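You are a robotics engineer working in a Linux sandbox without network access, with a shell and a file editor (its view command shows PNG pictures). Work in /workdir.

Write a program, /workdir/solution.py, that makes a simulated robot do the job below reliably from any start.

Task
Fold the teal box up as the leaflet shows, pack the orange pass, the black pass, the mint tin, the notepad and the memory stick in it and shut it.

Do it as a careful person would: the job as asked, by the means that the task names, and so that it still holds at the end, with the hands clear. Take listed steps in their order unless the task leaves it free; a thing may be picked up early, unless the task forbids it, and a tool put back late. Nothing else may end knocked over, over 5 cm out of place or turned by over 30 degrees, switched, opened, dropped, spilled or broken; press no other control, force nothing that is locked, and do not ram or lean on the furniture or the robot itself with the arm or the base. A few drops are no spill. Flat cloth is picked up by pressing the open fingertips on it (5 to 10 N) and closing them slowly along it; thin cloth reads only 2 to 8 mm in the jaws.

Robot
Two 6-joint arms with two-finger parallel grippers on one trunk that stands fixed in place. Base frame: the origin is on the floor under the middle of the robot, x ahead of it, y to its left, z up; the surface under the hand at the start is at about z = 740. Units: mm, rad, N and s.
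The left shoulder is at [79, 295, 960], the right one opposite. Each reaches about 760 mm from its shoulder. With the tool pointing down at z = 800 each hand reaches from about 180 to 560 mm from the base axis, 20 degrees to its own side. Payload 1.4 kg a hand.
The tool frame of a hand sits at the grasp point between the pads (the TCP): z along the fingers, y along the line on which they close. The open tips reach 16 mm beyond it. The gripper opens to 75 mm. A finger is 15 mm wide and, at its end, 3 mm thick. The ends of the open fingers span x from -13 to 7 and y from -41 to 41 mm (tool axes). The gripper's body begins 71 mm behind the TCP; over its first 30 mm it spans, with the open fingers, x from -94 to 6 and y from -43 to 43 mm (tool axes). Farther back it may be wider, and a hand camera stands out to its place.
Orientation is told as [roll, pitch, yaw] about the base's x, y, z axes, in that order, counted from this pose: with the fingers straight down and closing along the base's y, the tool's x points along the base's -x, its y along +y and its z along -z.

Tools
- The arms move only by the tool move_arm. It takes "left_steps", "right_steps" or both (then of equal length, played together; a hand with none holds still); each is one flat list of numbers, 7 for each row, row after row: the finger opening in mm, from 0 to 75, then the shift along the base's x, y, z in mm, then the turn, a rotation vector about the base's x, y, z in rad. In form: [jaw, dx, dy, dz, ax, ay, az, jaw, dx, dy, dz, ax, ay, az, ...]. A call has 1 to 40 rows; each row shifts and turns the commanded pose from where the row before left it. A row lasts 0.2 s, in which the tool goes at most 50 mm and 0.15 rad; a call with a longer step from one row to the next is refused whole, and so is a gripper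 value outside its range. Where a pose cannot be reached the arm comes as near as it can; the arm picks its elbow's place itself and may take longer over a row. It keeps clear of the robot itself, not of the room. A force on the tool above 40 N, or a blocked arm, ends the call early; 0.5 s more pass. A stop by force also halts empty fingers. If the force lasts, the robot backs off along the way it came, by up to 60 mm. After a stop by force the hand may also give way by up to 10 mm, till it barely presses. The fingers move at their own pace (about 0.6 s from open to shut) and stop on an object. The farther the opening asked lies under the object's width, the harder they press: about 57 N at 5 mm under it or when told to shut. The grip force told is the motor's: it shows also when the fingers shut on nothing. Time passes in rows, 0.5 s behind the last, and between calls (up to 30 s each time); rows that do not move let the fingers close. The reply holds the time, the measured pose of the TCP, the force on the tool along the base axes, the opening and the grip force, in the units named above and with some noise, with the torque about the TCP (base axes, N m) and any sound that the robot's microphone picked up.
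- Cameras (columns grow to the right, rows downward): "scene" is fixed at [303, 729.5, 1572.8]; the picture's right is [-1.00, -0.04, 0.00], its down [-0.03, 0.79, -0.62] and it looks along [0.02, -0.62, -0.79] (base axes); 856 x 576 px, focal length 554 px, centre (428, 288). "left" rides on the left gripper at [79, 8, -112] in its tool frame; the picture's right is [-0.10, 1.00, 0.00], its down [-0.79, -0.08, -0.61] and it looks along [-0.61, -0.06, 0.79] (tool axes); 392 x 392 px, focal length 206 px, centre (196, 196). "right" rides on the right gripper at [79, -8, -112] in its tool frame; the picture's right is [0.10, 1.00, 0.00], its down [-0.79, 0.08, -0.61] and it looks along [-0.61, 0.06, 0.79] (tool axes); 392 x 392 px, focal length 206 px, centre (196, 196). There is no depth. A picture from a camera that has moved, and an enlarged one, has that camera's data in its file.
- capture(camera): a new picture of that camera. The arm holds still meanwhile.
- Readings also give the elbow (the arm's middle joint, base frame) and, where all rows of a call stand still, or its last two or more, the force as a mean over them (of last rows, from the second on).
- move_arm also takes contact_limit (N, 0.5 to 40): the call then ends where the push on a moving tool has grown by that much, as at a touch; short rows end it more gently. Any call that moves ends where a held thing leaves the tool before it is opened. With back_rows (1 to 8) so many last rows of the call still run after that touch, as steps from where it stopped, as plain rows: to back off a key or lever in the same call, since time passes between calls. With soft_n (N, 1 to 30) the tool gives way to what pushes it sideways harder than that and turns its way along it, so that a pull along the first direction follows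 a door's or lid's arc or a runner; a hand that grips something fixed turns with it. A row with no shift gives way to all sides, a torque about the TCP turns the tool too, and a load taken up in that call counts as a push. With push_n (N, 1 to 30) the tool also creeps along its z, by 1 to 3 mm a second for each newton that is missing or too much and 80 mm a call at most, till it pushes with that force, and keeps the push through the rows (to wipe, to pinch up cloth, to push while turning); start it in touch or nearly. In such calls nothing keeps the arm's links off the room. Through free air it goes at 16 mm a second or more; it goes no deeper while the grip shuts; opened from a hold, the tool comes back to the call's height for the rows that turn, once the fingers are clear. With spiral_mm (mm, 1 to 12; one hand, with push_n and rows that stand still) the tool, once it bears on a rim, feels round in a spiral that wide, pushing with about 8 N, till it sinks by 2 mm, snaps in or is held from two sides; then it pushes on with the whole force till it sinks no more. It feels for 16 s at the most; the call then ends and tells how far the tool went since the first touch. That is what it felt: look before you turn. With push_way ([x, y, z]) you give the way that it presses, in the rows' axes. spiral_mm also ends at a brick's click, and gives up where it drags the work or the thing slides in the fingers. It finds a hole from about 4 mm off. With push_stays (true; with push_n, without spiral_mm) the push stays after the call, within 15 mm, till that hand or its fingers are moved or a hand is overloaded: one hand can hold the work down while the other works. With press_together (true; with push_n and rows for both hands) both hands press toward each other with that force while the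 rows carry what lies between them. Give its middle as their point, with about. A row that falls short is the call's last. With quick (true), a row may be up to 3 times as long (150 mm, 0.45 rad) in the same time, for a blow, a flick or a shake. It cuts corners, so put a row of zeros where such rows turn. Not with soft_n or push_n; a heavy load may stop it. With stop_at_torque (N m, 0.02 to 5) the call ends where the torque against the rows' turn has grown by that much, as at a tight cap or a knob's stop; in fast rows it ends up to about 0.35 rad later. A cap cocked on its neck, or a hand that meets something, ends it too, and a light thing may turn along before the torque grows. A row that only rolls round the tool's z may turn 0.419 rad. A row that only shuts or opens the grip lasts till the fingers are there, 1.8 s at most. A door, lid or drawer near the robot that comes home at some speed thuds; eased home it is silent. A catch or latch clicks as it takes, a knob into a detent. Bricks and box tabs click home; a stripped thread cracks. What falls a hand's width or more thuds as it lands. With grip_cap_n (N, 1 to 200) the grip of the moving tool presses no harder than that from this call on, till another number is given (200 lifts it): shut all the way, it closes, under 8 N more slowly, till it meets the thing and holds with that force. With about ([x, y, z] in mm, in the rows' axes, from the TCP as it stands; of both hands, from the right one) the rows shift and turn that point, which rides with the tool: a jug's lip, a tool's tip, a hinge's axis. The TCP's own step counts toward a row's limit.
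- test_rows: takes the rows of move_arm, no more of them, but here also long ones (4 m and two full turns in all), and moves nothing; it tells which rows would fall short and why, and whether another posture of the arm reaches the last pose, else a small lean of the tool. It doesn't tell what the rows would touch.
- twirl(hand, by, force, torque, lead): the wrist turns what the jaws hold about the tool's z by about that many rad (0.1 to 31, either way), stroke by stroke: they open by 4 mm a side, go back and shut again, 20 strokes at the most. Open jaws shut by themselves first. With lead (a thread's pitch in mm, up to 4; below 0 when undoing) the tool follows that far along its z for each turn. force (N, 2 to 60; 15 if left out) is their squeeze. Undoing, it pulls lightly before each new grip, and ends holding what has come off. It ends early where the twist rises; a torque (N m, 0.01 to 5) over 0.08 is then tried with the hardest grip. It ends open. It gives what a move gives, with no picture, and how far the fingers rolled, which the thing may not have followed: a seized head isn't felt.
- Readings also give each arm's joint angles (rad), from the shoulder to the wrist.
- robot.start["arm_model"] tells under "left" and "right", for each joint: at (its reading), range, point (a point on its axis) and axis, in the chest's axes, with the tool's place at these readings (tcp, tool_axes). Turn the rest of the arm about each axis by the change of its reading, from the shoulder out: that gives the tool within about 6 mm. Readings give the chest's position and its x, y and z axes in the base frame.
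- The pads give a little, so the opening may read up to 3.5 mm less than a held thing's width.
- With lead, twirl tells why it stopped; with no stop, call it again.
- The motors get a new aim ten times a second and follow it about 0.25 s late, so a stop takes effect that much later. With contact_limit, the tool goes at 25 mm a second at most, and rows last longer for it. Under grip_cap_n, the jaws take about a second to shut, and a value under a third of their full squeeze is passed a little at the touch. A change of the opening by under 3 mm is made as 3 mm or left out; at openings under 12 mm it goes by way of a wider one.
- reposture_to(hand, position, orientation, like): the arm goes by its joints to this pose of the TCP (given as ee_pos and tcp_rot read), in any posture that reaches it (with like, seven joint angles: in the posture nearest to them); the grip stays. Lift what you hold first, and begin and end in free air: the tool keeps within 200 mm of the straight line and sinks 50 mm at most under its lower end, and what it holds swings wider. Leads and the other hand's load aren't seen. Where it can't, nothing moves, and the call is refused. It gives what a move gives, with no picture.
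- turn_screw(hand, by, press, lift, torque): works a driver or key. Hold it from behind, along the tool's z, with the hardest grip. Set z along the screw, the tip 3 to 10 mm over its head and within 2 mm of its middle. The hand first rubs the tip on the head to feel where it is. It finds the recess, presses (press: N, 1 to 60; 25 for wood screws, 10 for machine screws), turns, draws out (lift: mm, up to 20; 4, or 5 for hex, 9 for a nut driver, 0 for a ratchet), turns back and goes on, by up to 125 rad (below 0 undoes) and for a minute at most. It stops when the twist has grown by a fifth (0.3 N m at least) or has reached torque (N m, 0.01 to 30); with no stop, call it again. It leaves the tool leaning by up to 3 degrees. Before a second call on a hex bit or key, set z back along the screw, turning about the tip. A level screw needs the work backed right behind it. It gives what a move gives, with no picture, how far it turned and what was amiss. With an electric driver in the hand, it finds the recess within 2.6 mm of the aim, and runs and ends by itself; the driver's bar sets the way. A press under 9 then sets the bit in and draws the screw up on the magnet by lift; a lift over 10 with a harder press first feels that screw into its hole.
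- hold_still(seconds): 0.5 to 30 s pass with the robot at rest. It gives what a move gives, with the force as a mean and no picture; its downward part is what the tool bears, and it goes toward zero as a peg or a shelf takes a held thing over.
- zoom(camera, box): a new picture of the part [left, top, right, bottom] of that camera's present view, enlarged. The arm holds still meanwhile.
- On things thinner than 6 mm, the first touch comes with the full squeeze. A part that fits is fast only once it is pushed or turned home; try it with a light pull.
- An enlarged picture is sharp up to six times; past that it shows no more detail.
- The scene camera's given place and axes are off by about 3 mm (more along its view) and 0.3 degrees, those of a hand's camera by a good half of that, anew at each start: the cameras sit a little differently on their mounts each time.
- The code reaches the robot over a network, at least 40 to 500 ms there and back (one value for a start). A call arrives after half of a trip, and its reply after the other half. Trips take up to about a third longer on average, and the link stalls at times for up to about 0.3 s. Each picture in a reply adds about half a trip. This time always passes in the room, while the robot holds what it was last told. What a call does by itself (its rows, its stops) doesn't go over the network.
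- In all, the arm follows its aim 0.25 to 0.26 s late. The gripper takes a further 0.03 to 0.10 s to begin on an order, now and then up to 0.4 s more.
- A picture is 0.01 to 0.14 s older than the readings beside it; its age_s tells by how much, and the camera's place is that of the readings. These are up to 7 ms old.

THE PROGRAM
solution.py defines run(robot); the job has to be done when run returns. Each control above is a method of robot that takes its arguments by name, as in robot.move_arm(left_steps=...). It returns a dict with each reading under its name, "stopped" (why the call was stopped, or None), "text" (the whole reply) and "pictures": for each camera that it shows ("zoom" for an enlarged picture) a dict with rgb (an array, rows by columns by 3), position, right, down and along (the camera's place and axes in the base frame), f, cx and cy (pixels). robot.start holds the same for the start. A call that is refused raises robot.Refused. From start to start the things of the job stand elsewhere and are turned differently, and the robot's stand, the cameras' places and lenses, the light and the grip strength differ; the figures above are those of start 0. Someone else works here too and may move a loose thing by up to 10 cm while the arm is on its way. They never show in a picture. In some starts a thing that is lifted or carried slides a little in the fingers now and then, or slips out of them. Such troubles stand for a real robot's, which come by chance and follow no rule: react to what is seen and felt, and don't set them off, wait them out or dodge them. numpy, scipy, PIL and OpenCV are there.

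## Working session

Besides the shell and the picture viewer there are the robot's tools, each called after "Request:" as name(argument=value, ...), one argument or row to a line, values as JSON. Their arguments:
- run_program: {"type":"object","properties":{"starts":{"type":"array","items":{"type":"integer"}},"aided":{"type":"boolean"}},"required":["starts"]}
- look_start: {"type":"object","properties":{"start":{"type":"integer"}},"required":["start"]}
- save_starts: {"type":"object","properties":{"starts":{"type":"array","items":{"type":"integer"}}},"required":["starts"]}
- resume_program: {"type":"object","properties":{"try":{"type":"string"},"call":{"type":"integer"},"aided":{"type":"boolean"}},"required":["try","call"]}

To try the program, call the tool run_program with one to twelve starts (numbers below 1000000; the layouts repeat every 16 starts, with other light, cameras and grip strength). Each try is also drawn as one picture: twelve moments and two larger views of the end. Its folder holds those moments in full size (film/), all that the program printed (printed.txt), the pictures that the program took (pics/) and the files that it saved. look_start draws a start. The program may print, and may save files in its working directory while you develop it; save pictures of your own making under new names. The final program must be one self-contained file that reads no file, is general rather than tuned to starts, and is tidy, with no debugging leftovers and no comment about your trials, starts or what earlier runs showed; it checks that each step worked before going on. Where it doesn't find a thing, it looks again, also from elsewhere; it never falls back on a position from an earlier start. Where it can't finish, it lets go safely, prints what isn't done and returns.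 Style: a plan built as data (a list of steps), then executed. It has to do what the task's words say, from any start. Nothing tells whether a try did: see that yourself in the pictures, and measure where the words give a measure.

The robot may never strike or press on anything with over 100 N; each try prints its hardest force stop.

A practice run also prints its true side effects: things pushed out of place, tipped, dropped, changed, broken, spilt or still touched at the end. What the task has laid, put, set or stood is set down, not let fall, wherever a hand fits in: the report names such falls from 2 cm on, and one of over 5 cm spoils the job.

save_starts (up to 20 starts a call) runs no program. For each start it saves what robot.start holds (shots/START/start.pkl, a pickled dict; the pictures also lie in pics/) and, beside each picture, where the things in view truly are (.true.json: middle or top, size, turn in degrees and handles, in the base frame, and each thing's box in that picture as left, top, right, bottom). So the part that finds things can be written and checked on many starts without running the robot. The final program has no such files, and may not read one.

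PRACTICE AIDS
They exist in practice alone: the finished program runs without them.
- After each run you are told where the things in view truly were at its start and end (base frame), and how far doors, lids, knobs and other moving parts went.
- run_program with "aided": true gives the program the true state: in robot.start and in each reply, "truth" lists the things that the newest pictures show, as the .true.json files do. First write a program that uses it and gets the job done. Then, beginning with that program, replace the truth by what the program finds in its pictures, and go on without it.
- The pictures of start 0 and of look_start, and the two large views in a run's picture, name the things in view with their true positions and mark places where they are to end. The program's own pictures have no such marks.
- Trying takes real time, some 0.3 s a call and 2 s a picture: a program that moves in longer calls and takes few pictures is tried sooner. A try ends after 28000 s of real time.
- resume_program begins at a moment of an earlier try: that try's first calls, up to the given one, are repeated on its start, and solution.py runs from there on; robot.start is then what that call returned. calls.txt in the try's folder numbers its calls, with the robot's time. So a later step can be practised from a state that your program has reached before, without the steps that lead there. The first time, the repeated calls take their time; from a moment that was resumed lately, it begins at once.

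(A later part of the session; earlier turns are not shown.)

Request:
run_program(
  starts=[61,103,109,116,67,69,71,72,73,75,77,79],
  aided=true,
)

```text
start 61: the program ran to its end; ended at 1615 s after 778 calls; force stops 1, the hardest at 40 N; side effects: none; picture: runs/091_start61/film.png
truly, at the start (base frame, mm): teal box middle [382.0, -137.0, 741.0], turned 31.0 degrees; orange pass middle [371.0, -456.0, 748.0], turned -34.0 degrees; teal box inside top [381.0, -136.0, 743.0], turned 31.0 degrees; black pass middle [572.0, -341.0, 748.0], turned 129.0 degrees; mint tin middle [492.0, 338.0, 749.0], turned -11.0 degrees; notepad middle [458.0, 226.0, 749.0], turned -91.0 degrees; memory stick middle [537.0, 448.0, 749.0], turned -5.0 degrees; teal box right lid wing middle [368.0, 128.0, 741.0], turned to 0.0 degrees (shut 90.0, open 0.0); teal box left side middle [268.0, -205.0, 741.0], turned to 0.0 degrees (shut 90.0, open 0.0); teal box lid middle [264.0, 62.0, 741.0], turned to -0.0 degrees (shut 90.0, open 0.0); teal box lid flap middle [208.0, 155.0, 741.0], turned to 0.0 degrees (shut 90.0, open 0.0); teal box left back ear middle [208.0, -104.0, 741.0], turned to 0.0 degrees (shut 90.0, open 0.0); teal box back wall middle [322.0, -35.0, 741.0], turned to -0.0 degrees (shut 90.0, open 0.0); teal box right back ear middle [436.0, 32.0, 741.0], turned to 0.0 degrees (shut 90.0, open 0.0); teal box left front ear middle [328.0, -306.0, 741.0], turned to -0.0 degrees (shut 90.0, open 0.0); teal box front wall middle [443.0, -239.0, 741.0], turned to -0.0 degrees (shut 90.0, open 0.0)
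truly, at the end (base frame, mm): teal box middle [371.0, -72.0, 741.0], turned 0.0 degrees; pass sleeve middle [200.0, -861.0, 784.0], turned -90.0 degrees; long lanyard rest middle [291.0, -865.0, 765.0], turned -90.0 degrees; pass sleeve middle [200.0, -933.0, 784.0], turned -90.0 degrees
truly, parts that move: teal box right lid wing turns from 90 (shut) to 0 (open) degrees: 0 at the start, 0 to 157.5 on the way, 93.8 at the end; teal box left side turns from 90 (shut) to 0 (open) degrees: 0 at the start, 0 to 159.8 on the way, 90 at the end; teal box lid turns from 90 (shut) to 0 (open) degrees: -0 at the start, -1.8 to 93.7 on the way, 93.6 at the end; teal box lid flap turns from 90 (shut) to 0 (open) degrees: 0 at the start, 0 to 132.3 on the way, 86.3 at the end; teal box left back ear turns from 90 (shut) to 0 (open) degrees: 0 at the start, -74.8 to 157.4 on the way, 91.8 at the end; teal box back wall turns from 90 (shut) to 0 (open) degrees: -0 at the start, -0.1 to 88.5 on the way, 87.9 at the end; teal box right back ear turns from 90 (shut) to 0 (open) degrees: 0 at the start, -75.2 to 164.1 on the way, 92.1 at the end; teal box left front ear turns from 90 (shut) to 0 (open) degrees: -0 at the start, -70.7 to 139.7 on the way, 89.6 at the end

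start 103: the program ran to its end; ended at 1535 s after 777 calls; force stops 0; side effects: none; picture: runs/091_start103/film.png
truly, at the start (base frame, mm): teal box middle [475.0, -81.0, 741.0], turned -1.0 degrees; orange pass middle [337.0, -441.0, 748.0], turned 43.0 degrees; black pass middle [495.0, -419.0, 748.0], turned 125.0 degrees; mint tin middle [306.0, 386.0, 749.0], turned -19.0 degrees; notepad middle [485.0, 536.0, 749.0], turned 55.0 degrees; memory stick middle [650.0, 455.0, 749.0], turned 15.0 degrees; green lanyard head middle [350.0, -739.0, 795.0], turned -90.0 degrees; teal box inner wall middle [472.0, -259.0, 741.0], turned to -0.0 degrees (shut 90.0, open 0.0); teal box wall top middle [472.0, -229.0, 741.0], turned to -0.0 degrees (shut 90.0, open 0.0); teal box left front ear middle [340.0, -196.0, 741.0], turned to -0.0 degrees (shut 90.0, open 0.0); pass sleeve middle [250.0, -811.0, 784.0], turned -90.0 degrees; long lanyard rest middle [341.0, -815.0, 765.0], turned -90.0 degrees; teal box front wall middle [473.0, -200.0, 741.0], turned to -0.0 degrees (shut 90.0, open 0.0); teal box lid flap middle [482.0, 258.0, 741.0], turned to 0.0 degrees (shut 90.0, open 0.0); pass sleeve middle [250.0, -883.0, 784.0], turned -90.0 degrees; teal box left lid wing middle [357.0, 156.0, 741.0], turned to 0.0 degrees (shut 90.0, open 0.0)
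truly, at the end (base frame, mm): green lanyard head middle [350.0, -739.0, 795.0], turned -90.0 degrees; pass sleeve middle [250.0, -811.0, 784.0], turned -90.0 degrees; teal box wall top middle [357.0, -128.0, 794.0], turned to 92.3 degrees (shut 90.0, open 0.0); teal box front wall middle [356.0, -131.0, 768.0], turned to 89.5 degrees (shut 90.0, open 0.0); long lanyard rest middle [341.0, -815.0, 765.0], turned -90.0 degrees; teal box inner wall middle [357.0, -124.0, 768.0], turned to 86.9 degrees (shut 90.0, open 0.0); teal box lid flap middle [358.0, -120.0, 768.0], turned to 86.7 degrees (shut 90.0, open 0.0)
truly, parts that move: teal box inner wall turns from 90 (shut) to 0 (open) degrees: -0 at the start, -2 to 109.7 on the way, 86.9 at the end; teal box wall top turns from 90 (shut) to 0 (open) degrees: -0 at the start, -0 to 113 on the way, 92.3 at the end; teal box left front ear turns from 90 (shut) to 0 (open) degrees: -0 at the start, -74.6 to 143.2 on the way, 89.6 at the end; teal box front wall turns from 90 (shut) to 0 (open) degrees: -0 at the start, -0.1 to 90.5 on the way, 89.5 at the end; teal box lid flap turns from 90 (shut) to 0 (open) degrees: 0 at the start, 0 to 136.9 on the way, 86.7 at the end; teal box left lid wing turns from 90 (shut) to 0 (open) degrees: 0 at the start, 0 to 153.9 on the way, 90.7 at the end; teal box back wall turns from 90 (shut) to 0 (open) degrees: -0 at the start, -0 to 88.1 on the way, 88.1 at the end; teal box lid turns from 90 (shut) to 0 (open) degrees: 0 at the start, -1.6 to 93.4 on the way, 93.2 at the end

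start 109: the program ran to its end; ended at 2227 s after 983 calls; force stops 0; side effects: none; picture: runs/091_start109/film.png
truly, at the start (base frame, mm): teal box middle [382.0, -137.0, 741.0], turned 31.0 degrees; orange pass middle [371.0, -456.0, 748.0], turned -34.0 degrees; teal box inside top [381.0, -136.0, 743.0], turned 31.0 degrees; black pass middle [572.0, -341.0, 748.0], turned 129.0 degrees; mint tin middle [492.0, 338.0, 749.0], turned -11.0 degrees; notepad middle [458.0, 226.0, 749.0], turned -91.0 degrees; memory stick middle [537.0, 448.0, 749.0], turned -5.0 degrees; teal box left side middle [268.0, -205.0, 741.0], turned to 0.0 degrees (shut 90.0, open 0.0); teal box left front ear middle [328.0, -306.0, 741.0], turned to -0.0 degrees (shut 90.0, open 0.0); teal box front wall middle [443.0, -239.0, 741.0], turned to -0.0 degrees (shut 90.0, open 0.0); teal box wall top middle [458.0, -264.0, 741.0], turned to -0.0 degrees (shut 90.0, open 0.0); teal box left back ear middle [208.0, -104.0, 741.0], turned to 0.0 degrees (shut 90.0, open 0.0); teal box back wall middle [322.0, -35.0, 741.0], turned to -0.0 degrees (shut 90.0, open 0.0); teal box inner wall middle [473.0, -289.0, 741.0], turned to -0.0 degrees (shut 90.0, open 0.0); teal box right side middle [497.0, -69.0, 741.0], turned to 0.0 degrees (shut 90.0, open 0.0); teal box right front ear middle [557.0, -170.0, 741.0], turned to -0.0 degrees (shut 90.0, open 0.0)
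truly, at the end (base frame, mm): teal box middle [313.0, -115.0, 741.0], turned 75.0 degrees; orange pass middle [321.0, -190.0, 751.0], turned 74.0 degrees; black pass middle [359.0, -79.0, 751.0], turned -106.0 degrees; memory stick middle [323.0, -129.0, 752.0], turned -18.0 degrees; teal box lid middle [193.0, -83.0, 864.0], turned to 51.2 degrees (shut 90.0, open 0.0); teal box lid flap middle [198.0, -85.0, 972.0], turned to -4.5 degrees (shut 90.0, open 0.0); teal box right lid wing middle [239.0, 9.0, 866.0], turned to 93.7 degrees (shut 90.0, open 0.0); teal box left lid wing middle [185.0, -190.0, 866.0], turned to 81.4 degrees (shut 90.0, open 0.0); teal box right back ear middle [250.0, -18.0, 768.0], turned to 94.6 degrees (shut 90.0, open 0.0); teal box back wall middle [205.0, -87.0, 760.0], turned to 42.8 degrees (shut 90.0, open 0.0); teal box right side middle [340.0, -12.0, 768.0], turned to 89.3 degrees (shut 90.0, open 0.0); teal box wall top middle [398.0, -138.0, 794.0], turned to 90.6 degrees (shut 90.0, open 0.0); teal box left side middle [285.0, -218.0, 768.0], turned to 91.4 degrees (shut 90.0, open 0.0); teal box inner wall middle [394.0, -137.0, 768.0], turned to 88.7 degrees (shut 90.0, open 0.0); teal box front wall middle [401.0, -139.0, 768.0], turned to 89.5 degrees (shut 90.0, open 0.0); green lanyard head middle [300.0, -789.0, 795.0], turned -90.0 degrees
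truly, parts that move: teal box left side turns from 90 (shut) to 0 (open) degrees: 0 at the start, 0 to 160.4 on the way, 91.4 at the end; teal box left front ear turns from 90 (shut) to 0 (open) degrees: -0 at the start, -76.8 to 139.1 on the way, 89.6 at the end; teal box front wall turns from 90 (shut) to 0 (open) degrees: -0 at the start, -0.1 to 90.6 on the way, 89.5 at the end; teal box wall top turns from 90 (shut) to 0 (open) degrees: -0 at the start, -0 to 97.6 on the way, 90.6 at the end; teal box left back ear turns from 90 (shut) to 0 (open) degrees: 0 at the start, -76.8 to 152.9 on the way, 90.4 at the end; teal box back wall turns from 90 (shut) to 0 (open) degrees: -0 at the start, -0.1 to 90.6 on the way, 42.8 at the end; teal box inner wall turns from 90 (shut) to 0 (open) degrees: -0 at the start, -0.1 to 110.6 on the way, 88.7 at the end; teal box right side turns from 90 (shut) to 0 (open) degrees: 0 at the start, 0 to 145.2 on the way, 89.3 at the end
EXC

start 116: the program ran to its end; ended at 1646 s after 859 calls; force stops 0; side effects: none; picture: runs/091_start116/film.png
truly, at the start (base frame, mm): teal box middle [522.0, -85.0, 741.0], turned 32.0 degrees; orange pass middle [418.0, -334.0, 748.0], turned 51.0 degrees; teal box inside top [521.0, -84.0, 743.0], turned 32.0 degrees; black pass middle [631.0, -383.0, 748.0], turned 0.0 degrees; mint tin middle [536.0, 287.0, 749.0], turned -44.0 degrees; notepad middle [651.0, 494.0, 749.0], turned -43.0 degrees; memory stick middle [446.0, 491.0, 749.0], turned 15.0 degrees; teal box left back ear middle [347.0, -55.0, 741.0], turned to 0.0 degrees (shut 90.0, open 0.0); teal box left side middle [408.0, -155.0, 741.0], turned to 0.0 degrees (shut 90.0, open 0.0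); teal box left lid wing middle [294.0, 51.0, 741.0], turned to 0.0 degrees (shut 90.0, open 0.0); teal box left front ear middle [470.0, -255.0, 741.0], turned to -0.0 degrees (shut 90.0, open 0.0); teal box back wall middle [460.0, 16.0, 741.0], turned to -0.0 degrees (shut 90.0, open 0.0); teal box lid middle [401.0, 112.0, 741.0], turned to -0.0 degrees (shut 90.0, open 0.0); teal box front wall middle [584.0, -186.0, 741.0], turned to -0.0 degrees (shut 90.0, open 0.0); teal box wall top middle [599.0, -211.0, 741.0], turned to -0.0 degrees (shut 90.0, open 0.0); teal box lid flap middle [344.0, 204.0, 741.0], turned to 0.0 degrees (shut 90.0, open 0.0)
truly, at the end (base frame, mm): teal box middle [418.0, -9.0, 741.0], turned -20.0 degrees
truly, parts that move: teal box left back ear turns from 90 (shut) to 0 (open) degrees: 0 at the start, -75.6 to 155.2 on the way, 91.6 at the end; teal box left side turns from 90 (shut) to 0 (open) degrees: 0 at the start, 0 to 160.1 on the way, 90.7 at the end; teal box left lid wing turns from 90 (shut) to 0 (open) degrees: 0 at the start, 0 to 157.9 on the way, 90.9 at the end; teal box left front ear turns from 90 (shut) to 0 (open) degrees: -0 at the start, -75.7 to 139.5 on the way, 89.6 at the end; teal box back wall turns from 90 (shut) to 0 (open) degrees: -0 at the start, -0.1 to 87.9 on the way, 87.9 at the end; teal box lid turns from 90 (shut) to 0 (open) degrees: -0 at the start, -1.9 to 94.3 on the way, 94.1 at the end; teal box front wall turns from 90 (shut) to 0 (open) degrees: -0 at the start, -0.1 to 90.6 on the way, 89.5 at the end; teal box wall top turns from 90 (shut) to 0 (open) degrees: -0 at the start, -0 to 100.1 on the way, 90.1 at the end

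start 67: the program ran to its end; ended at 1508 s after 750 calls; force stops 1, the hardest at 40 N; side effects: none; picture: runs/091_start67/film.png
truly, at the start (base frame, mm): teal box middle [374.0, -178.0, 741.0], turned 15.0 degrees; orange pass middle [288.0, -488.0, 748.0], turned 118.0 degrees; teal box inside top [374.0, -176.0, 743.0], turned 15.0 degrees; black pass middle [593.0, -508.0, 748.0], turned 126.0 degrees; mint tin middle [272.0, 257.0, 749.0], turned 60.0 degrees; notepad middle [374.0, 344.0, 749.0], turned 155.0 degrees; memory stick middle [613.0, 230.0, 749.0], turned 9.0 degrees; teal box lid flap middle [288.0, 151.0, 741.0], turned to 0.0 degrees (shut 90.0, open 0.0); teal box lid middle [315.0, 46.0, 741.0], turned to 0.0 degrees (shut 90.0, open 0.0); teal box right lid wing middle [433.0, 81.0, 741.0], turned to 0.0 degrees (shut 90.0, open 0.0); teal box left lid wing middle [196.0, 18.0, 741.0], turned to 0.0 degrees (shut 90.0, open 0.0); teal box back wall middle [344.0, -63.0, 741.0], turned to -0.0 degrees (shut 90.0, open 0.0); teal box left side middle [245.0, -211.0, 741.0], turned to 0.0 degrees (shut 90.0, open 0.0); teal box right back ear middle [473.0, -30.0, 741.0], turned to 0.0 degrees (shut 90.0, open 0.0); teal box front wall middle [404.0, -292.0, 741.0], turned to -0.0 degrees (shut 90.0, open 0.0); teal box left front ear middle [275.0, -325.0, 741.0], turned to -0.0 degrees (shut 90.0, open 0.0)
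truly, at the end (base frame, mm): teal box middle [356.0, -119.0, 741.0], turned -6.0 degrees; teal box wall top middle [346.0, -207.0, 794.0], turned to 91.4 degrees (shut 90.0, open 0.0); teal box front wall middle [346.0, -210.0, 768.0], turned to 89.5 degrees (shut 90.0, open 0.0); teal box lid flap middle [347.0, -198.0, 775.0], turned to 88.3 degrees (shut 90.0, open 0.0); teal box inner wall middle [347.0, -203.0, 768.0], turned to 87.8 degrees (shut 90.0, open 0.0); teal box lid middle [356.0, -112.0, 796.0], turned to 91.4 degrees (shut 90.0, open 0.0); teal box left lid wing middle [255.0, -104.0, 775.0], turned to 90.5 degrees (shut 90.0, open 0.0); teal box left side middle [250.0, -107.0, 768.0], turned to 90.1 degrees (shut 90.0, open 0.0); green lanyard head middle [300.0, -839.0, 795.0], turned -90.0 degrees; teal box right lid wing middle [457.0, -126.0, 775.0], turned to 92.2 degrees (shut 90.0, open 0.0); teal box right side middle [461.0, -130.0, 768.0], turned to 90.3 degrees (shut 90.0, open 0.0)
truly, parts that move: teal box lid flap turns from 90 (shut) to 0 (open) degrees: 0 at the start, 0 to 136.2 on the way, 88.3 at the end; teal box lid turns from 90 (shut) to 0 (open) degrees: 0 at the start, -1.7 to 91.8 on the way, 91.4 at the end; teal box right lid wing turns from 90 (shut) to 0 (open) degrees: 0 at the start, 0 to 155 on the way, 92.2 at the end; teal box left lid wing turns from 90 (shut) to 0 (open) degrees: 0 at the start, 0 to 155.1 on the way, 90.5 at the end; teal box back wall turns from 90 (shut) to 0 (open) degrees: -0 at the start, -1.4 to 87.7 on the way, 87.7 at the end; teal box left side turns from 90 (shut) to 0 (open) degrees: 0 at the start, 0 to 160.7 on the way, 90.1 at the end; teal box right back ear turns from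 90 (shut) to 0 (open) degrees: 0 at the start, -76.8 to 167.8 on the way, 91.7 at the end; teal box front wall turns from 90 (shut) to 0 (open) degrees: -0 at the start, -0.1 to 90.6 on the way, 89.5 at the end

start 69: the program ran to its end; ended at 1563 s after 735 calls; force stops 0; side effects: none; picture: runs/091_start69/film.png
truly, at the start (base frame, mm): teal box middle [357.0, -60.0, 741.0], turned 4.0 degrees; orange pass middle [246.0, -398.0, 748.0], turned 159.0 degrees; teal box inside top [357.0, -59.0, 743.0], turned 4.0 degrees; black pass middle [498.0, -349.0, 748.0], turned 16.0 degrees; mint tin middle [267.0, 475.0, 749.0], turned -72.0 degrees; notepad middle [470.0, 320.0, 749.0], turned 128.0 degrees; memory stick middle [345.0, 509.0, 749.0], turned 81.0 degrees; teal box lid middle [343.0, 170.0, 741.0], turned to 0.0 degrees (shut 90.0, open 0.0); teal box lid flap middle [336.0, 279.0, 741.0], turned to 0.0 degrees (shut 90.0, open 0.0); teal box left lid wing middle [220.0, 166.0, 741.0], turned to 0.0 degrees (shut 90.0, open 0.0); teal box right lid wing middle [465.0, 182.0, 741.0], turned to 0.0 degrees (shut 90.0, open 0.0); teal box back wall middle [350.0, 58.0, 741.0], turned to -0.0 degrees (shut 90.0, open 0.0); teal box left back ear middle [217.0, 48.0, 741.0], turned to 0.0 degrees (shut 90.0, open 0.0); teal box inner wall middle [369.0, -238.0, 741.0], turned to -0.0 degrees (shut 90.0, open 0.0); teal box right back ear middle [483.0, 65.0, 741.0], turned to 0.0 degrees (shut 90.0, open 0.0); teal box wall top middle [367.0, -208.0, 741.0], turned to -0.0 degrees (shut 90.0, open 0.0)
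truly, at the end (base frame, mm): teal box middle [400.0, -54.0, 741.0], turned 1.0 degrees; green lanyard head middle [250.0, -739.0, 795.0], turned -90.0 degrees; teal box wall top middle [401.0, -143.0, 795.0], turned to 88.8 degrees (shut 90.0, open 0.0); long lanyard rest middle [241.0, -815.0, 765.0], turned -90.0 degrees; teal box front wall middle [401.0, -146.0, 768.0], turned to 89.5 degrees (shut 90.0, open 0.0); teal box inner wall middle [401.0, -139.0, 769.0], turned to 90.5 degrees (shut 90.0, open 0.0); teal box lid flap middle [401.0, -134.0, 770.0], turned to 87.0 degrees (shut 90.0, open 0.0)
truly, parts that move: teal box lid turns from 90 (shut) to 0 (open) degrees: 0 at the start, -1.8 to 92.9 on the way, 92.8 at the end; teal box lid flap turns from 90 (shut) to 0 (open) degrees: 0 at the start, 0 to 135.9 on the way, 87 at the end; teal box left lid wing turns from 90 (shut) to 0 (open) degrees: 0 at the start, 0 to 158.3 on the way, 90.6 at the end; teal box right lid wing turns from 90 (shut) to 0 (open) degrees: 0 at the start, 0 to 158.4 on the way, 94.4 at the end; teal box back wall turns from 90 (shut) to 0 (open) degrees: -0 at the start, -0.1 to 87.9 on the way, 87.9 at the end; teal box left back ear turns from 90 (shut) to 0 (open) degrees: 0 at the start, -74.2 to 153.5 on the way, 90.8 at the end; teal box inner wall turns from 90 (shut) to 0 (open) degrees: -0 at the start, -2.4 to 110 on the way, 90.5 at the end; teal box right back ear turns from 90 (shut) to 0 (open) degrees: 0 at the start, -76.8 to 168.3 on the way, 92.4 at the end

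start 71: the program ran to its end; ended at 1569 s after 717 calls; force stops 0; side effects: none; picture: runs/091_start71/film.png
truly, at the start (base frame, mm): teal box middle [475.0, -81.0, 741.0], turned -1.0 degrees; orange pass middle [337.0, -441.0, 748.0], turned 43.0 degrees; teal box inside top [475.0, -80.0, 743.0], turned -1.0 degrees; black pass middle [495.0, -419.0, 748.0], turned 125.0 degrees; mint tin middle [306.0, 386.0, 749.0], turned -19.0 degrees; notepad middle [485.0, 536.0, 749.0], turned 55.0 degrees; memory stick middle [650.0, 455.0, 749.0], turned 15.0 degrees; teal box left front ear middle [340.0, -196.0, 741.0], turned to -0.0 degrees (shut 90.0, open 0.0); teal box inner wall middle [472.0, -259.0, 741.0], turned to -0.0 degrees (shut 90.0, open 0.0); green lanyard head middle [350.0, -739.0, 795.0], turned -90.0 degrees; teal box wall top middle [472.0, -229.0, 741.0], turned to -0.0 degrees (shut 90.0, open 0.0); teal box front wall middle [473.0, -200.0, 741.0], turned to -0.0 degrees (shut 90.0, open 0.0); teal box lid flap middle [482.0, 258.0, 741.0], turned to 0.0 degrees (shut 90.0, open 0.0); teal box left side middle [342.0, -79.0, 741.0], turned to 0.0 degrees (shut 90.0, open 0.0); long lanyard rest middle [341.0, -815.0, 765.0], turned -90.0 degrees; teal box left lid wing middle [357.0, 156.0, 741.0], turned to 0.0 degrees (shut 90.0, open 0.0)
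truly, at the end (base frame, mm): teal box middle [354.0, -53.0, 741.0], turned -11.0 degrees; green lanyard head middle [350.0, -739.0, 795.0], turned -90.0 degrees; teal box wall top middle [338.0, -140.0, 795.0], turned to 90.2 degrees (shut 90.0, open 0.0); teal box front wall middle [337.0, -143.0, 768.0], turned to 89.5 degrees (shut 90.0, open 0.0); teal box inner wall middle [338.0, -136.0, 768.0], turned to 89.0 degrees (shut 90.0, open 0.0); teal box lid flap middle [339.0, -132.0, 766.0], turned to 85.4 degrees (shut 90.0, open 0.0); long lanyard rest middle [341.0, -815.0, 765.0], turned -90.0 degrees
truly, parts that move: teal box left front ear turns from 90 (shut) to 0 (open) degrees: -0 at the start, -73.2 to 140.1 on the way, 89.6 at the end; teal box inner wall turns from 90 (shut) to 0 (open) degrees: -0 at the start, -0.1 to 107.4 on the way, 89 at the end; teal box wall top turns from 90 (shut) to 0 (open) degrees: -0 at the start, -0 to 102.2 on the way, 90.2 at the end; teal box front wall turns from 90 (shut) to 0 (open) degrees: -0 at the start, -0.1 to 90.6 on the way, 89.5 at the end; teal box lid flap turns from 90 (shut) to 0 (open) degrees: 0 at the start, 0 to 118.8 on the way, 85.4 at the end; teal box left side turns from 90 (shut) to 0 (open) degrees: 0 at the start, 0 to 160 on the way, 90.4 at the end; teal box left lid wing turns from 90 (shut) to 0 (open) degrees: 0 at the start, 0 to 158.4 on the way, 90.4 at the end; teal box back wall turns from 90 (shut) to 0 (open) degrees: -0 at the start, -0.1 to 87.8 on the way, 87.8 at the end

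start 72: the program ran to its end; ended at 1463 s after 735 calls; force stops 0; side effects: none; picture: runs/091_start72/film.png
truly, at the start (base frame, mm): teal box middle [386.0, -141.0, 741.0], turned -8.0 degrees; orange pass middle [384.0, -517.0, 748.0], turned -167.0 degrees; teal box inside top [386.0, -140.0, 743.0], turned -8.0 degrees; black pass middle [596.0, -453.0, 748.0], turned 81.0 degrees; mint tin middle [267.0, 304.0, 749.0], turned 138.0 degrees; notepad middle [480.0, 345.0, 749.0], turned -95.0 degrees; memory stick middle [617.0, 251.0, 749.0], turned -170.0 degrees; teal box left side middle [254.0, -122.0, 741.0], turned to 0.0 degrees (shut 90.0, open 0.0); teal box left front ear middle [237.0, -239.0, 741.0], turned to -0.0 degrees (shut 90.0, open 0.0); teal box front wall middle [369.0, -258.0, 741.0], turned to -0.0 degrees (shut 90.0, open 0.0); teal box left back ear middle [271.0, -6.0, 741.0], turned to 0.0 degrees (shut 90.0, open 0.0); teal box back wall middle [402.0, -24.0, 741.0], turned to -0.0 degrees (shut 90.0, open 0.0); teal box wall top middle [364.0, -288.0, 741.0], turned to -0.0 degrees (shut 90.0, open 0.0); teal box inner wall middle [360.0, -317.0, 741.0], turned to -0.0 degrees (shut 90.0, open 0.0); teal box right side middle [517.0, -160.0, 741.0], turned to 0.0 degrees (shut 90.0, open 0.0); teal box right front ear middle [500.0, -277.0, 741.0], turned to -0.0 degrees (shut 90.0, open 0.0)
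truly, at the end (base frame, mm): teal box wall top middle [357.0, -170.0, 795.0], turned to 90.3 degrees (shut 90.0, open 0.0); teal box front wall middle [357.0, -173.0, 768.0], turned to 89.5 degrees (shut 90.0, open 0.0); teal box inner wall middle [357.0, -166.0, 768.0], turned to 89.0 degrees (shut 90.0, open 0.0); teal box lid flap middle [357.0, -161.0, 766.0], turned to 85.6 degrees (shut 90.0, open 0.0); green lanyard head middle [300.0, -839.0, 795.0], turned -90.0 degrees
truly, parts that move: teal box left side turns from 90 (shut) to 0 (open) degrees: 0 at the start, 0 to 160.9 on the way, 90.1 at the end; teal box left front ear turns from 90 (shut) to 0 (open) degrees: -0 at the start, -78.5 to 144.7 on the way, 89.6 at the end; teal box front wall turns from 90 (shut) to 0 (open) degrees: -0 at the start, -0.1 to 90.5 on the way, 89.5 at the end; teal box left back ear turns from 90 (shut) to 0 (open) degrees: 0 at the start, -78.4 to 151.4 on the way, 89.6 at the end; teal box back wall turns from 90 (shut) to 0 (open) degrees: -0 at the start, -0.1 to 87.9 on the way, 87.9 at the end; teal box wall top turns from 90 (shut) to 0 (open) degrees: -0 at the start, -0 to 98 on the way, 90.3 at the end; teal box inner wall turns from 90 (shut) to 0 (open) degrees: -0 at the start, -0.1 to 110.3 on the way, 89 at the end; teal box right side turns from 90 (shut) to 0 (open) degrees: 0 at the start, 0 to 160.3 on the way, 90 at the end

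start 73: the program ran to its end; ended at 1896 s after 811 calls; force stops 0; side effects: none; picture: runs/091_start73/film.png
truly, at the start (base frame, mm): teal box middle [445.0, -4.0, 741.0], turned -12.0 degrees; orange pass middle [350.0, -358.0, 748.0], turned -114.0 degrees; teal box inside top [445.0, -2.0, 743.0], turned -12.0 degrees; black pass middle [497.0, -427.0, 748.0], turned 24.0 degrees; mint tin middle [320.0, 384.0, 749.0], turned 46.0 degrees; notepad middle [396.0, 506.0, 749.0], turned 95.0 degrees; memory stick middle [506.0, 429.0, 749.0], turned 133.0 degrees; teal box left lid wing middle [373.0, 251.0, 741.0], turned to 0.0 degrees (shut 90.0, open 0.0); teal box left back ear middle [338.0, 138.0, 741.0], turned to 0.0 degrees (shut 90.0, open 0.0); teal box lid middle [492.0, 222.0, 741.0], turned to 0.0 degrees (shut 90.0, open 0.0); teal box lid flap middle [514.0, 328.0, 741.0], turned to 0.0 degrees (shut 90.0, open 0.0); teal box left front ear middle [290.0, -92.0, 741.0], turned to -0.0 degrees (shut 90.0, open 0.0); teal box back wall middle [469.0, 112.0, 741.0], turned to -0.0 degrees (shut 90.0, open 0.0); teal box left side middle [314.0, 23.0, 741.0], turned to 0.0 degrees (shut 90.0, open 0.0); teal box front wall middle [420.0, -120.0, 741.0], turned to -0.0 degrees (shut 90.0, open 0.0); teal box wall top middle [414.0, -149.0, 741.0], turned to -0.0 degrees (shut 90.0, open 0.0)
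truly, at the end (base frame, mm): teal box middle [416.0, -6.0, 741.0], turned -2.0 degrees; green lanyard head middle [350.0, -739.0, 795.0], turned -90.0 degrees; long lanyard rest middle [341.0, -815.0, 765.0], turned -90.0 degrees; teal box left front ear middle [336.0, -91.0, 768.0], turned to 89.6 degrees (shut 90.0, open 0.0)
truly, parts that move: teal box left lid wing turns from 90 (shut) to 0 (open) degrees: 0 at the start, 0 to 158.8 on the way, 90.7 at the end; teal box left back ear turns from 90 (shut) to 0 (open) degrees: 0 at the start, -78.6 to 155.7 on the way, 92 at the end; teal box lid turns from 90 (shut) to 0 (open) degrees: 0 at the start, -1.7 to 93.8 on the way, 93.5 at the end; teal box lid flap turns from 90 (shut) to 0 (open) degrees: 0 at the start, 0 to 135.2 on the way, 86.3 at the end; teal box left front ear turns from 90 (shut) to 0 (open) degrees: -0 at the start, -78.7 to 142.8 on the way, 89.6 at the end; teal box back wall turns from 90 (shut) to 0 (open) degrees: -0 at the start, -0 to 88.1 on the way, 88.1 at the end; teal box left side turns from 90 (shut) to 0 (open) degrees: 0 at the start, 0 to 161 on the way, 90.5 at the end; teal box front wall turns from 90 (shut) to 0 (open) degrees: -0 at the start, -0.1 to 90.6 on the way, 89.5 at the end

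start 75: the program ran to its end; ended at 1432 s after 684 calls; force stops 0; side effects: none; picture: runs/091_start75/film.png
truly, at the start (base frame, mm): teal box middle [326.0, -21.0, 741.0], turned 3.0 degrees; orange pass middle [248.0, -390.0, 748.0], turned -22.0 degrees; teal box inside top [326.0, -19.0, 743.0], turned 3.0 degrees; black pass middle [375.0, -315.0, 748.0], turned -23.0 degrees; mint tin middle [506.0, 480.0, 749.0], turned 124.0 degrees; notepad middle [488.0, 349.0, 749.0], turned 118.0 degrees; memory stick middle [324.0, 481.0, 749.0], turned 124.0 degrees; teal box front wall middle [331.0, -139.0, 741.0], turned to -0.0 degrees (shut 90.0, open 0.0); teal box wall top middle [332.0, -169.0, 741.0], turned to -0.0 degrees (shut 90.0, open 0.0); teal box inner wall middle [334.0, -198.0, 741.0], turned to -0.0 degrees (shut 90.0, open 0.0); teal box left front ear middle [198.0, -144.0, 741.0], turned to -0.0 degrees (shut 90.0, open 0.0); teal box left side middle [193.0, -26.0, 741.0], turned to 0.0 degrees (shut 90.0, open 0.0); teal box right front ear middle [464.0, -132.0, 741.0], turned to -0.0 degrees (shut 90.0, open 0.0); teal box right side middle [459.0, -15.0, 741.0], turned to 0.0 degrees (shut 90.0, open 0.0); teal box back wall middle [321.0, 98.0, 741.0], turned to -0.0 degrees (shut 90.0, open 0.0); teal box left back ear middle [188.0, 91.0, 741.0], turned to 0.0 degrees (shut 90.0, open 0.0)
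truly, at the end (base frame, mm): green lanyard head middle [250.0, -689.0, 795.0], turned -90.0 degrees; long lanyard rest middle [241.0, -765.0, 765.0], turned -90.0 degrees; teal box wall top middle [414.0, -96.0, 795.0], turned to 90.1 degrees (shut 90.0, open 0.0)
truly, parts that move: teal box front wall turns from 90 (shut) to 0 (open) degrees: -0 at the start, -0.1 to 90.6 on the way, 89.5 at the end; teal box wall top turns from 90 (shut) to 0 (open) degrees: -0 at the start, -0 to 98 on the way, 90.1 at the end; teal box inner wall turns from 90 (shut) to 0 (open) degrees: -0 at the start, -1.1 to 109.8 on the way, 89.2 at the end; teal box left front ear turns from 90 (shut) to 0 (open) degrees: -0 at the start, -42 to 141 on the way, 89.6 at the end; teal box left side turns from 90 (shut) to 0 (open) degrees: 0 at the start, 0 to 152.4 on the way, 90.5 at the end; teal box right front ear turns from 90 (shut) to 0 (open) degrees: -0 at the start, -47.4 to 147.8 on the way, 89.6 at the end; teal box right side turns from 90 (shut) to 0 (open) degrees: 0 at the start, 0 to 151.4 on the way, 90.7 at the end; teal box back wall turns from 90 (shut) to 0 (open) degrees: -0 at the start, -0.1 to 88.2 on the way, 87.9 at the end

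start 77: the program ran to its end; ended at 1711 s after 739 calls; force stops 0; side effects: none; picture: runs/091_start77/film.png
truly, at the start (base frame, mm): teal box middle [382.0, -137.0, 741.0], turned 31.0 degrees; orange pass middle [371.0, -456.0, 748.0], turned -34.0 degrees; teal box inside top [381.0, -136.0, 743.0], turned 31.0 degrees; black pass middle [572.0, -341.0, 748.0], turned 129.0 degrees; mint tin middle [492.0, 338.0, 749.0], turned -11.0 degrees; notepad middle [458.0, 226.0, 749.0], turned -91.0 degrees; memory stick middle [537.0, 448.0, 749.0], turned -5.0 degrees; teal box right lid wing middle [368.0, 128.0, 741.0], turned to 0.0 degrees (shut 90.0, open 0.0); teal box lid middle [264.0, 62.0, 741.0], turned to -0.0 degrees (shut 90.0, open 0.0); teal box lid flap middle [208.0, 155.0, 741.0], turned to 0.0 degrees (shut 90.0, open 0.0); green lanyard head middle [300.0, -789.0, 795.0], turned -90.0 degrees; teal box right back ear middle [436.0, 32.0, 741.0], turned to 0.0 degrees (shut 90.0, open 0.0); teal box back wall middle [322.0, -35.0, 741.0], turned to -0.0 degrees (shut 90.0, open 0.0); teal box left front ear middle [328.0, -306.0, 741.0], turned to -0.0 degrees (shut 90.0, open 0.0); teal box left lid wing middle [157.0, 2.0, 741.0], turned to 0.0 degrees (shut 90.0, open 0.0); teal box left back ear middle [208.0, -104.0, 741.0], turned to 0.0 degrees (shut 90.0, open 0.0)
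truly, at the end (base frame, mm): teal box middle [402.0, -38.0, 741.0], turned 0.0 degrees; green lanyard head middle [300.0, -789.0, 795.0], turned -90.0 degrees; teal box wall top middle [403.0, -127.0, 795.0], turned to 89.8 degrees (shut 90.0, open 0.0); teal box front wall middle [403.0, -130.0, 768.0], turned to 89.5 degrees (shut 90.0, open 0.0); pass sleeve middle [200.0, -861.0, 784.0], turned -90.0 degrees; teal box inner wall middle [403.0, -123.0, 768.0], turned to 89.4 degrees (shut 90.0, open 0.0)
truly, parts that move: teal box right lid wing turns from 90 (shut) to 0 (open) degrees: 0 at the start, 0 to 156.2 on the way, 93.1 at the end; teal box lid turns from 90 (shut) to 0 (open) degrees: -0 at the start, -1.8 to 93.8 on the way, 93.8 at the end; teal box lid flap turns from 90 (shut) to 0 (open) degrees: 0 at the start, 0 to 130.5 on the way, 86 at the end; teal box right back ear turns from 90 (shut) to 0 (open) degrees: 0 at the start, -75.4 to 169 on the way, 100.4 at the end; teal box back wall turns from 90 (shut) to 0 (open) degrees: -0 at the start, -0.1 to 12.9 on the way, 12.9 at the end; teal box left front ear turns from 90 (shut) to 0 (open) degrees: -0 at the start, -72.6 to 140.7 on the way, 89.6 at the end; teal box left lid wing turns from 90 (shut) to 0 (open) degrees: 0 at the start, 0 to 158.6 on the way, 90.6 at the end; teal box left back ear turns from 90 (shut) to 0 (open) degrees: 0 at the start, -74.6 to 154.4 on the way, 91.6 at the end

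start 79: the program ran to its end; ended at 1760 s after 756 calls; force stops 0; side effects: none; picture: runs/091_start79/film.png
truly, at the start (base frame, mm): teal box middle [404.0, -71.0, 741.0], turned -7.0 degrees; orange pass middle [318.0, -452.0, 748.0], turned -157.0 degrees; teal box inside top [404.0, -69.0, 743.0], turned -7.0 degrees; black pass middle [483.0, -365.0, 748.0], turned -114.0 degrees; mint tin middle [320.0, 340.0, 749.0], turned 106.0 degrees; notepad middle [356.0, 465.0, 749.0], turned 93.0 degrees; memory stick middle [400.0, 377.0, 749.0], turned -58.0 degrees; teal box left lid wing middle [312.0, 178.0, 741.0], turned to 0.0 degrees (shut 90.0, open 0.0); teal box lid middle [433.0, 159.0, 741.0], turned to 0.0 degrees (shut 90.0, open 0.0); teal box left back ear middle [287.0, 63.0, 741.0], turned to 0.0 degrees (shut 90.0, open 0.0); teal box lid flap middle [448.0, 266.0, 741.0], turned to 0.0 degrees (shut 90.0, open 0.0); teal box back wall middle [419.0, 47.0, 741.0], turned to -0.0 degrees (shut 90.0, open 0.0); teal box right lid wing middle [556.0, 146.0, 741.0], turned to 0.0 degrees (shut 90.0, open 0.0); teal box left side middle [271.0, -53.0, 741.0], turned to 0.0 degrees (shut 90.0, open 0.0); teal box right back ear middle [551.0, 29.0, 741.0], turned to 0.0 degrees (shut 90.0, open 0.0); teal box inner wall middle [381.0, -247.0, 741.0], turned to -0.0 degrees (shut 90.0, open 0.0)
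truly, at the end (base frame, mm): teal box middle [383.0, -33.0, 741.0], turned 1.0 degrees; green lanyard head middle [300.0, -789.0, 795.0], turned -90.0 degrees; teal box left front ear middle [308.0, -123.0, 768.0], turned to 89.6 degrees (shut 90.0, open 0.0); teal box wall top middle [385.0, -122.0, 795.0], turned to 89.4 degrees (shut 90.0, open 0.0); teal box front wall middle [385.0, -125.0, 768.0], turned to 89.5 degrees (shut 90.0, open 0.0); teal box inner wall middle [385.0, -118.0, 769.0], turned to 89.8 degrees (shut 90.0, open 0.0); teal box lid flap middle [385.0, -113.0, 766.0], turned to 85.8 degrees (shut 90.0, open 0.0)
truly, parts that move: teal box left lid wing turns from 90 (shut) to 0 (open) degrees: 0 at the start, 0 to 159.6 on the way, 91.1 at the end; teal box lid turns from 90 (shut) to 0 (open) degrees: 0 at the start, -1.6 to 94.1 on the way, 94.1 at the end; teal box left back ear turns from 90 (shut) to 0 (open) degrees: 0 at the start, -77.8 to 159.7 on the way, 91.9 at the end; teal box lid flap turns from 90 (shut) to 0 (open) degrees: 0 at the start, 0 to 135.5 on the way, 85.8 at the end; teal box back wall turns from 90 (shut) to 0 (open) degrees: -0 at the start, -0.1 to 88 on the way, 88 at the end; teal box right lid wing turns from 90 (shut) to 0 (open) degrees: 0 at the start, 0 to 154.4 on the way, 91.9 at the end; teal box left side turns from 90 (shut) to 0 (open) degrees: 0 at the start, 0 to 160.7 on the way, 90.2 at the end; teal box right back ear turns from 90 (shut) to 0 (open) degrees: 0 at the start, -75.2 to 167.5 on the way, 91.9 at the end
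```

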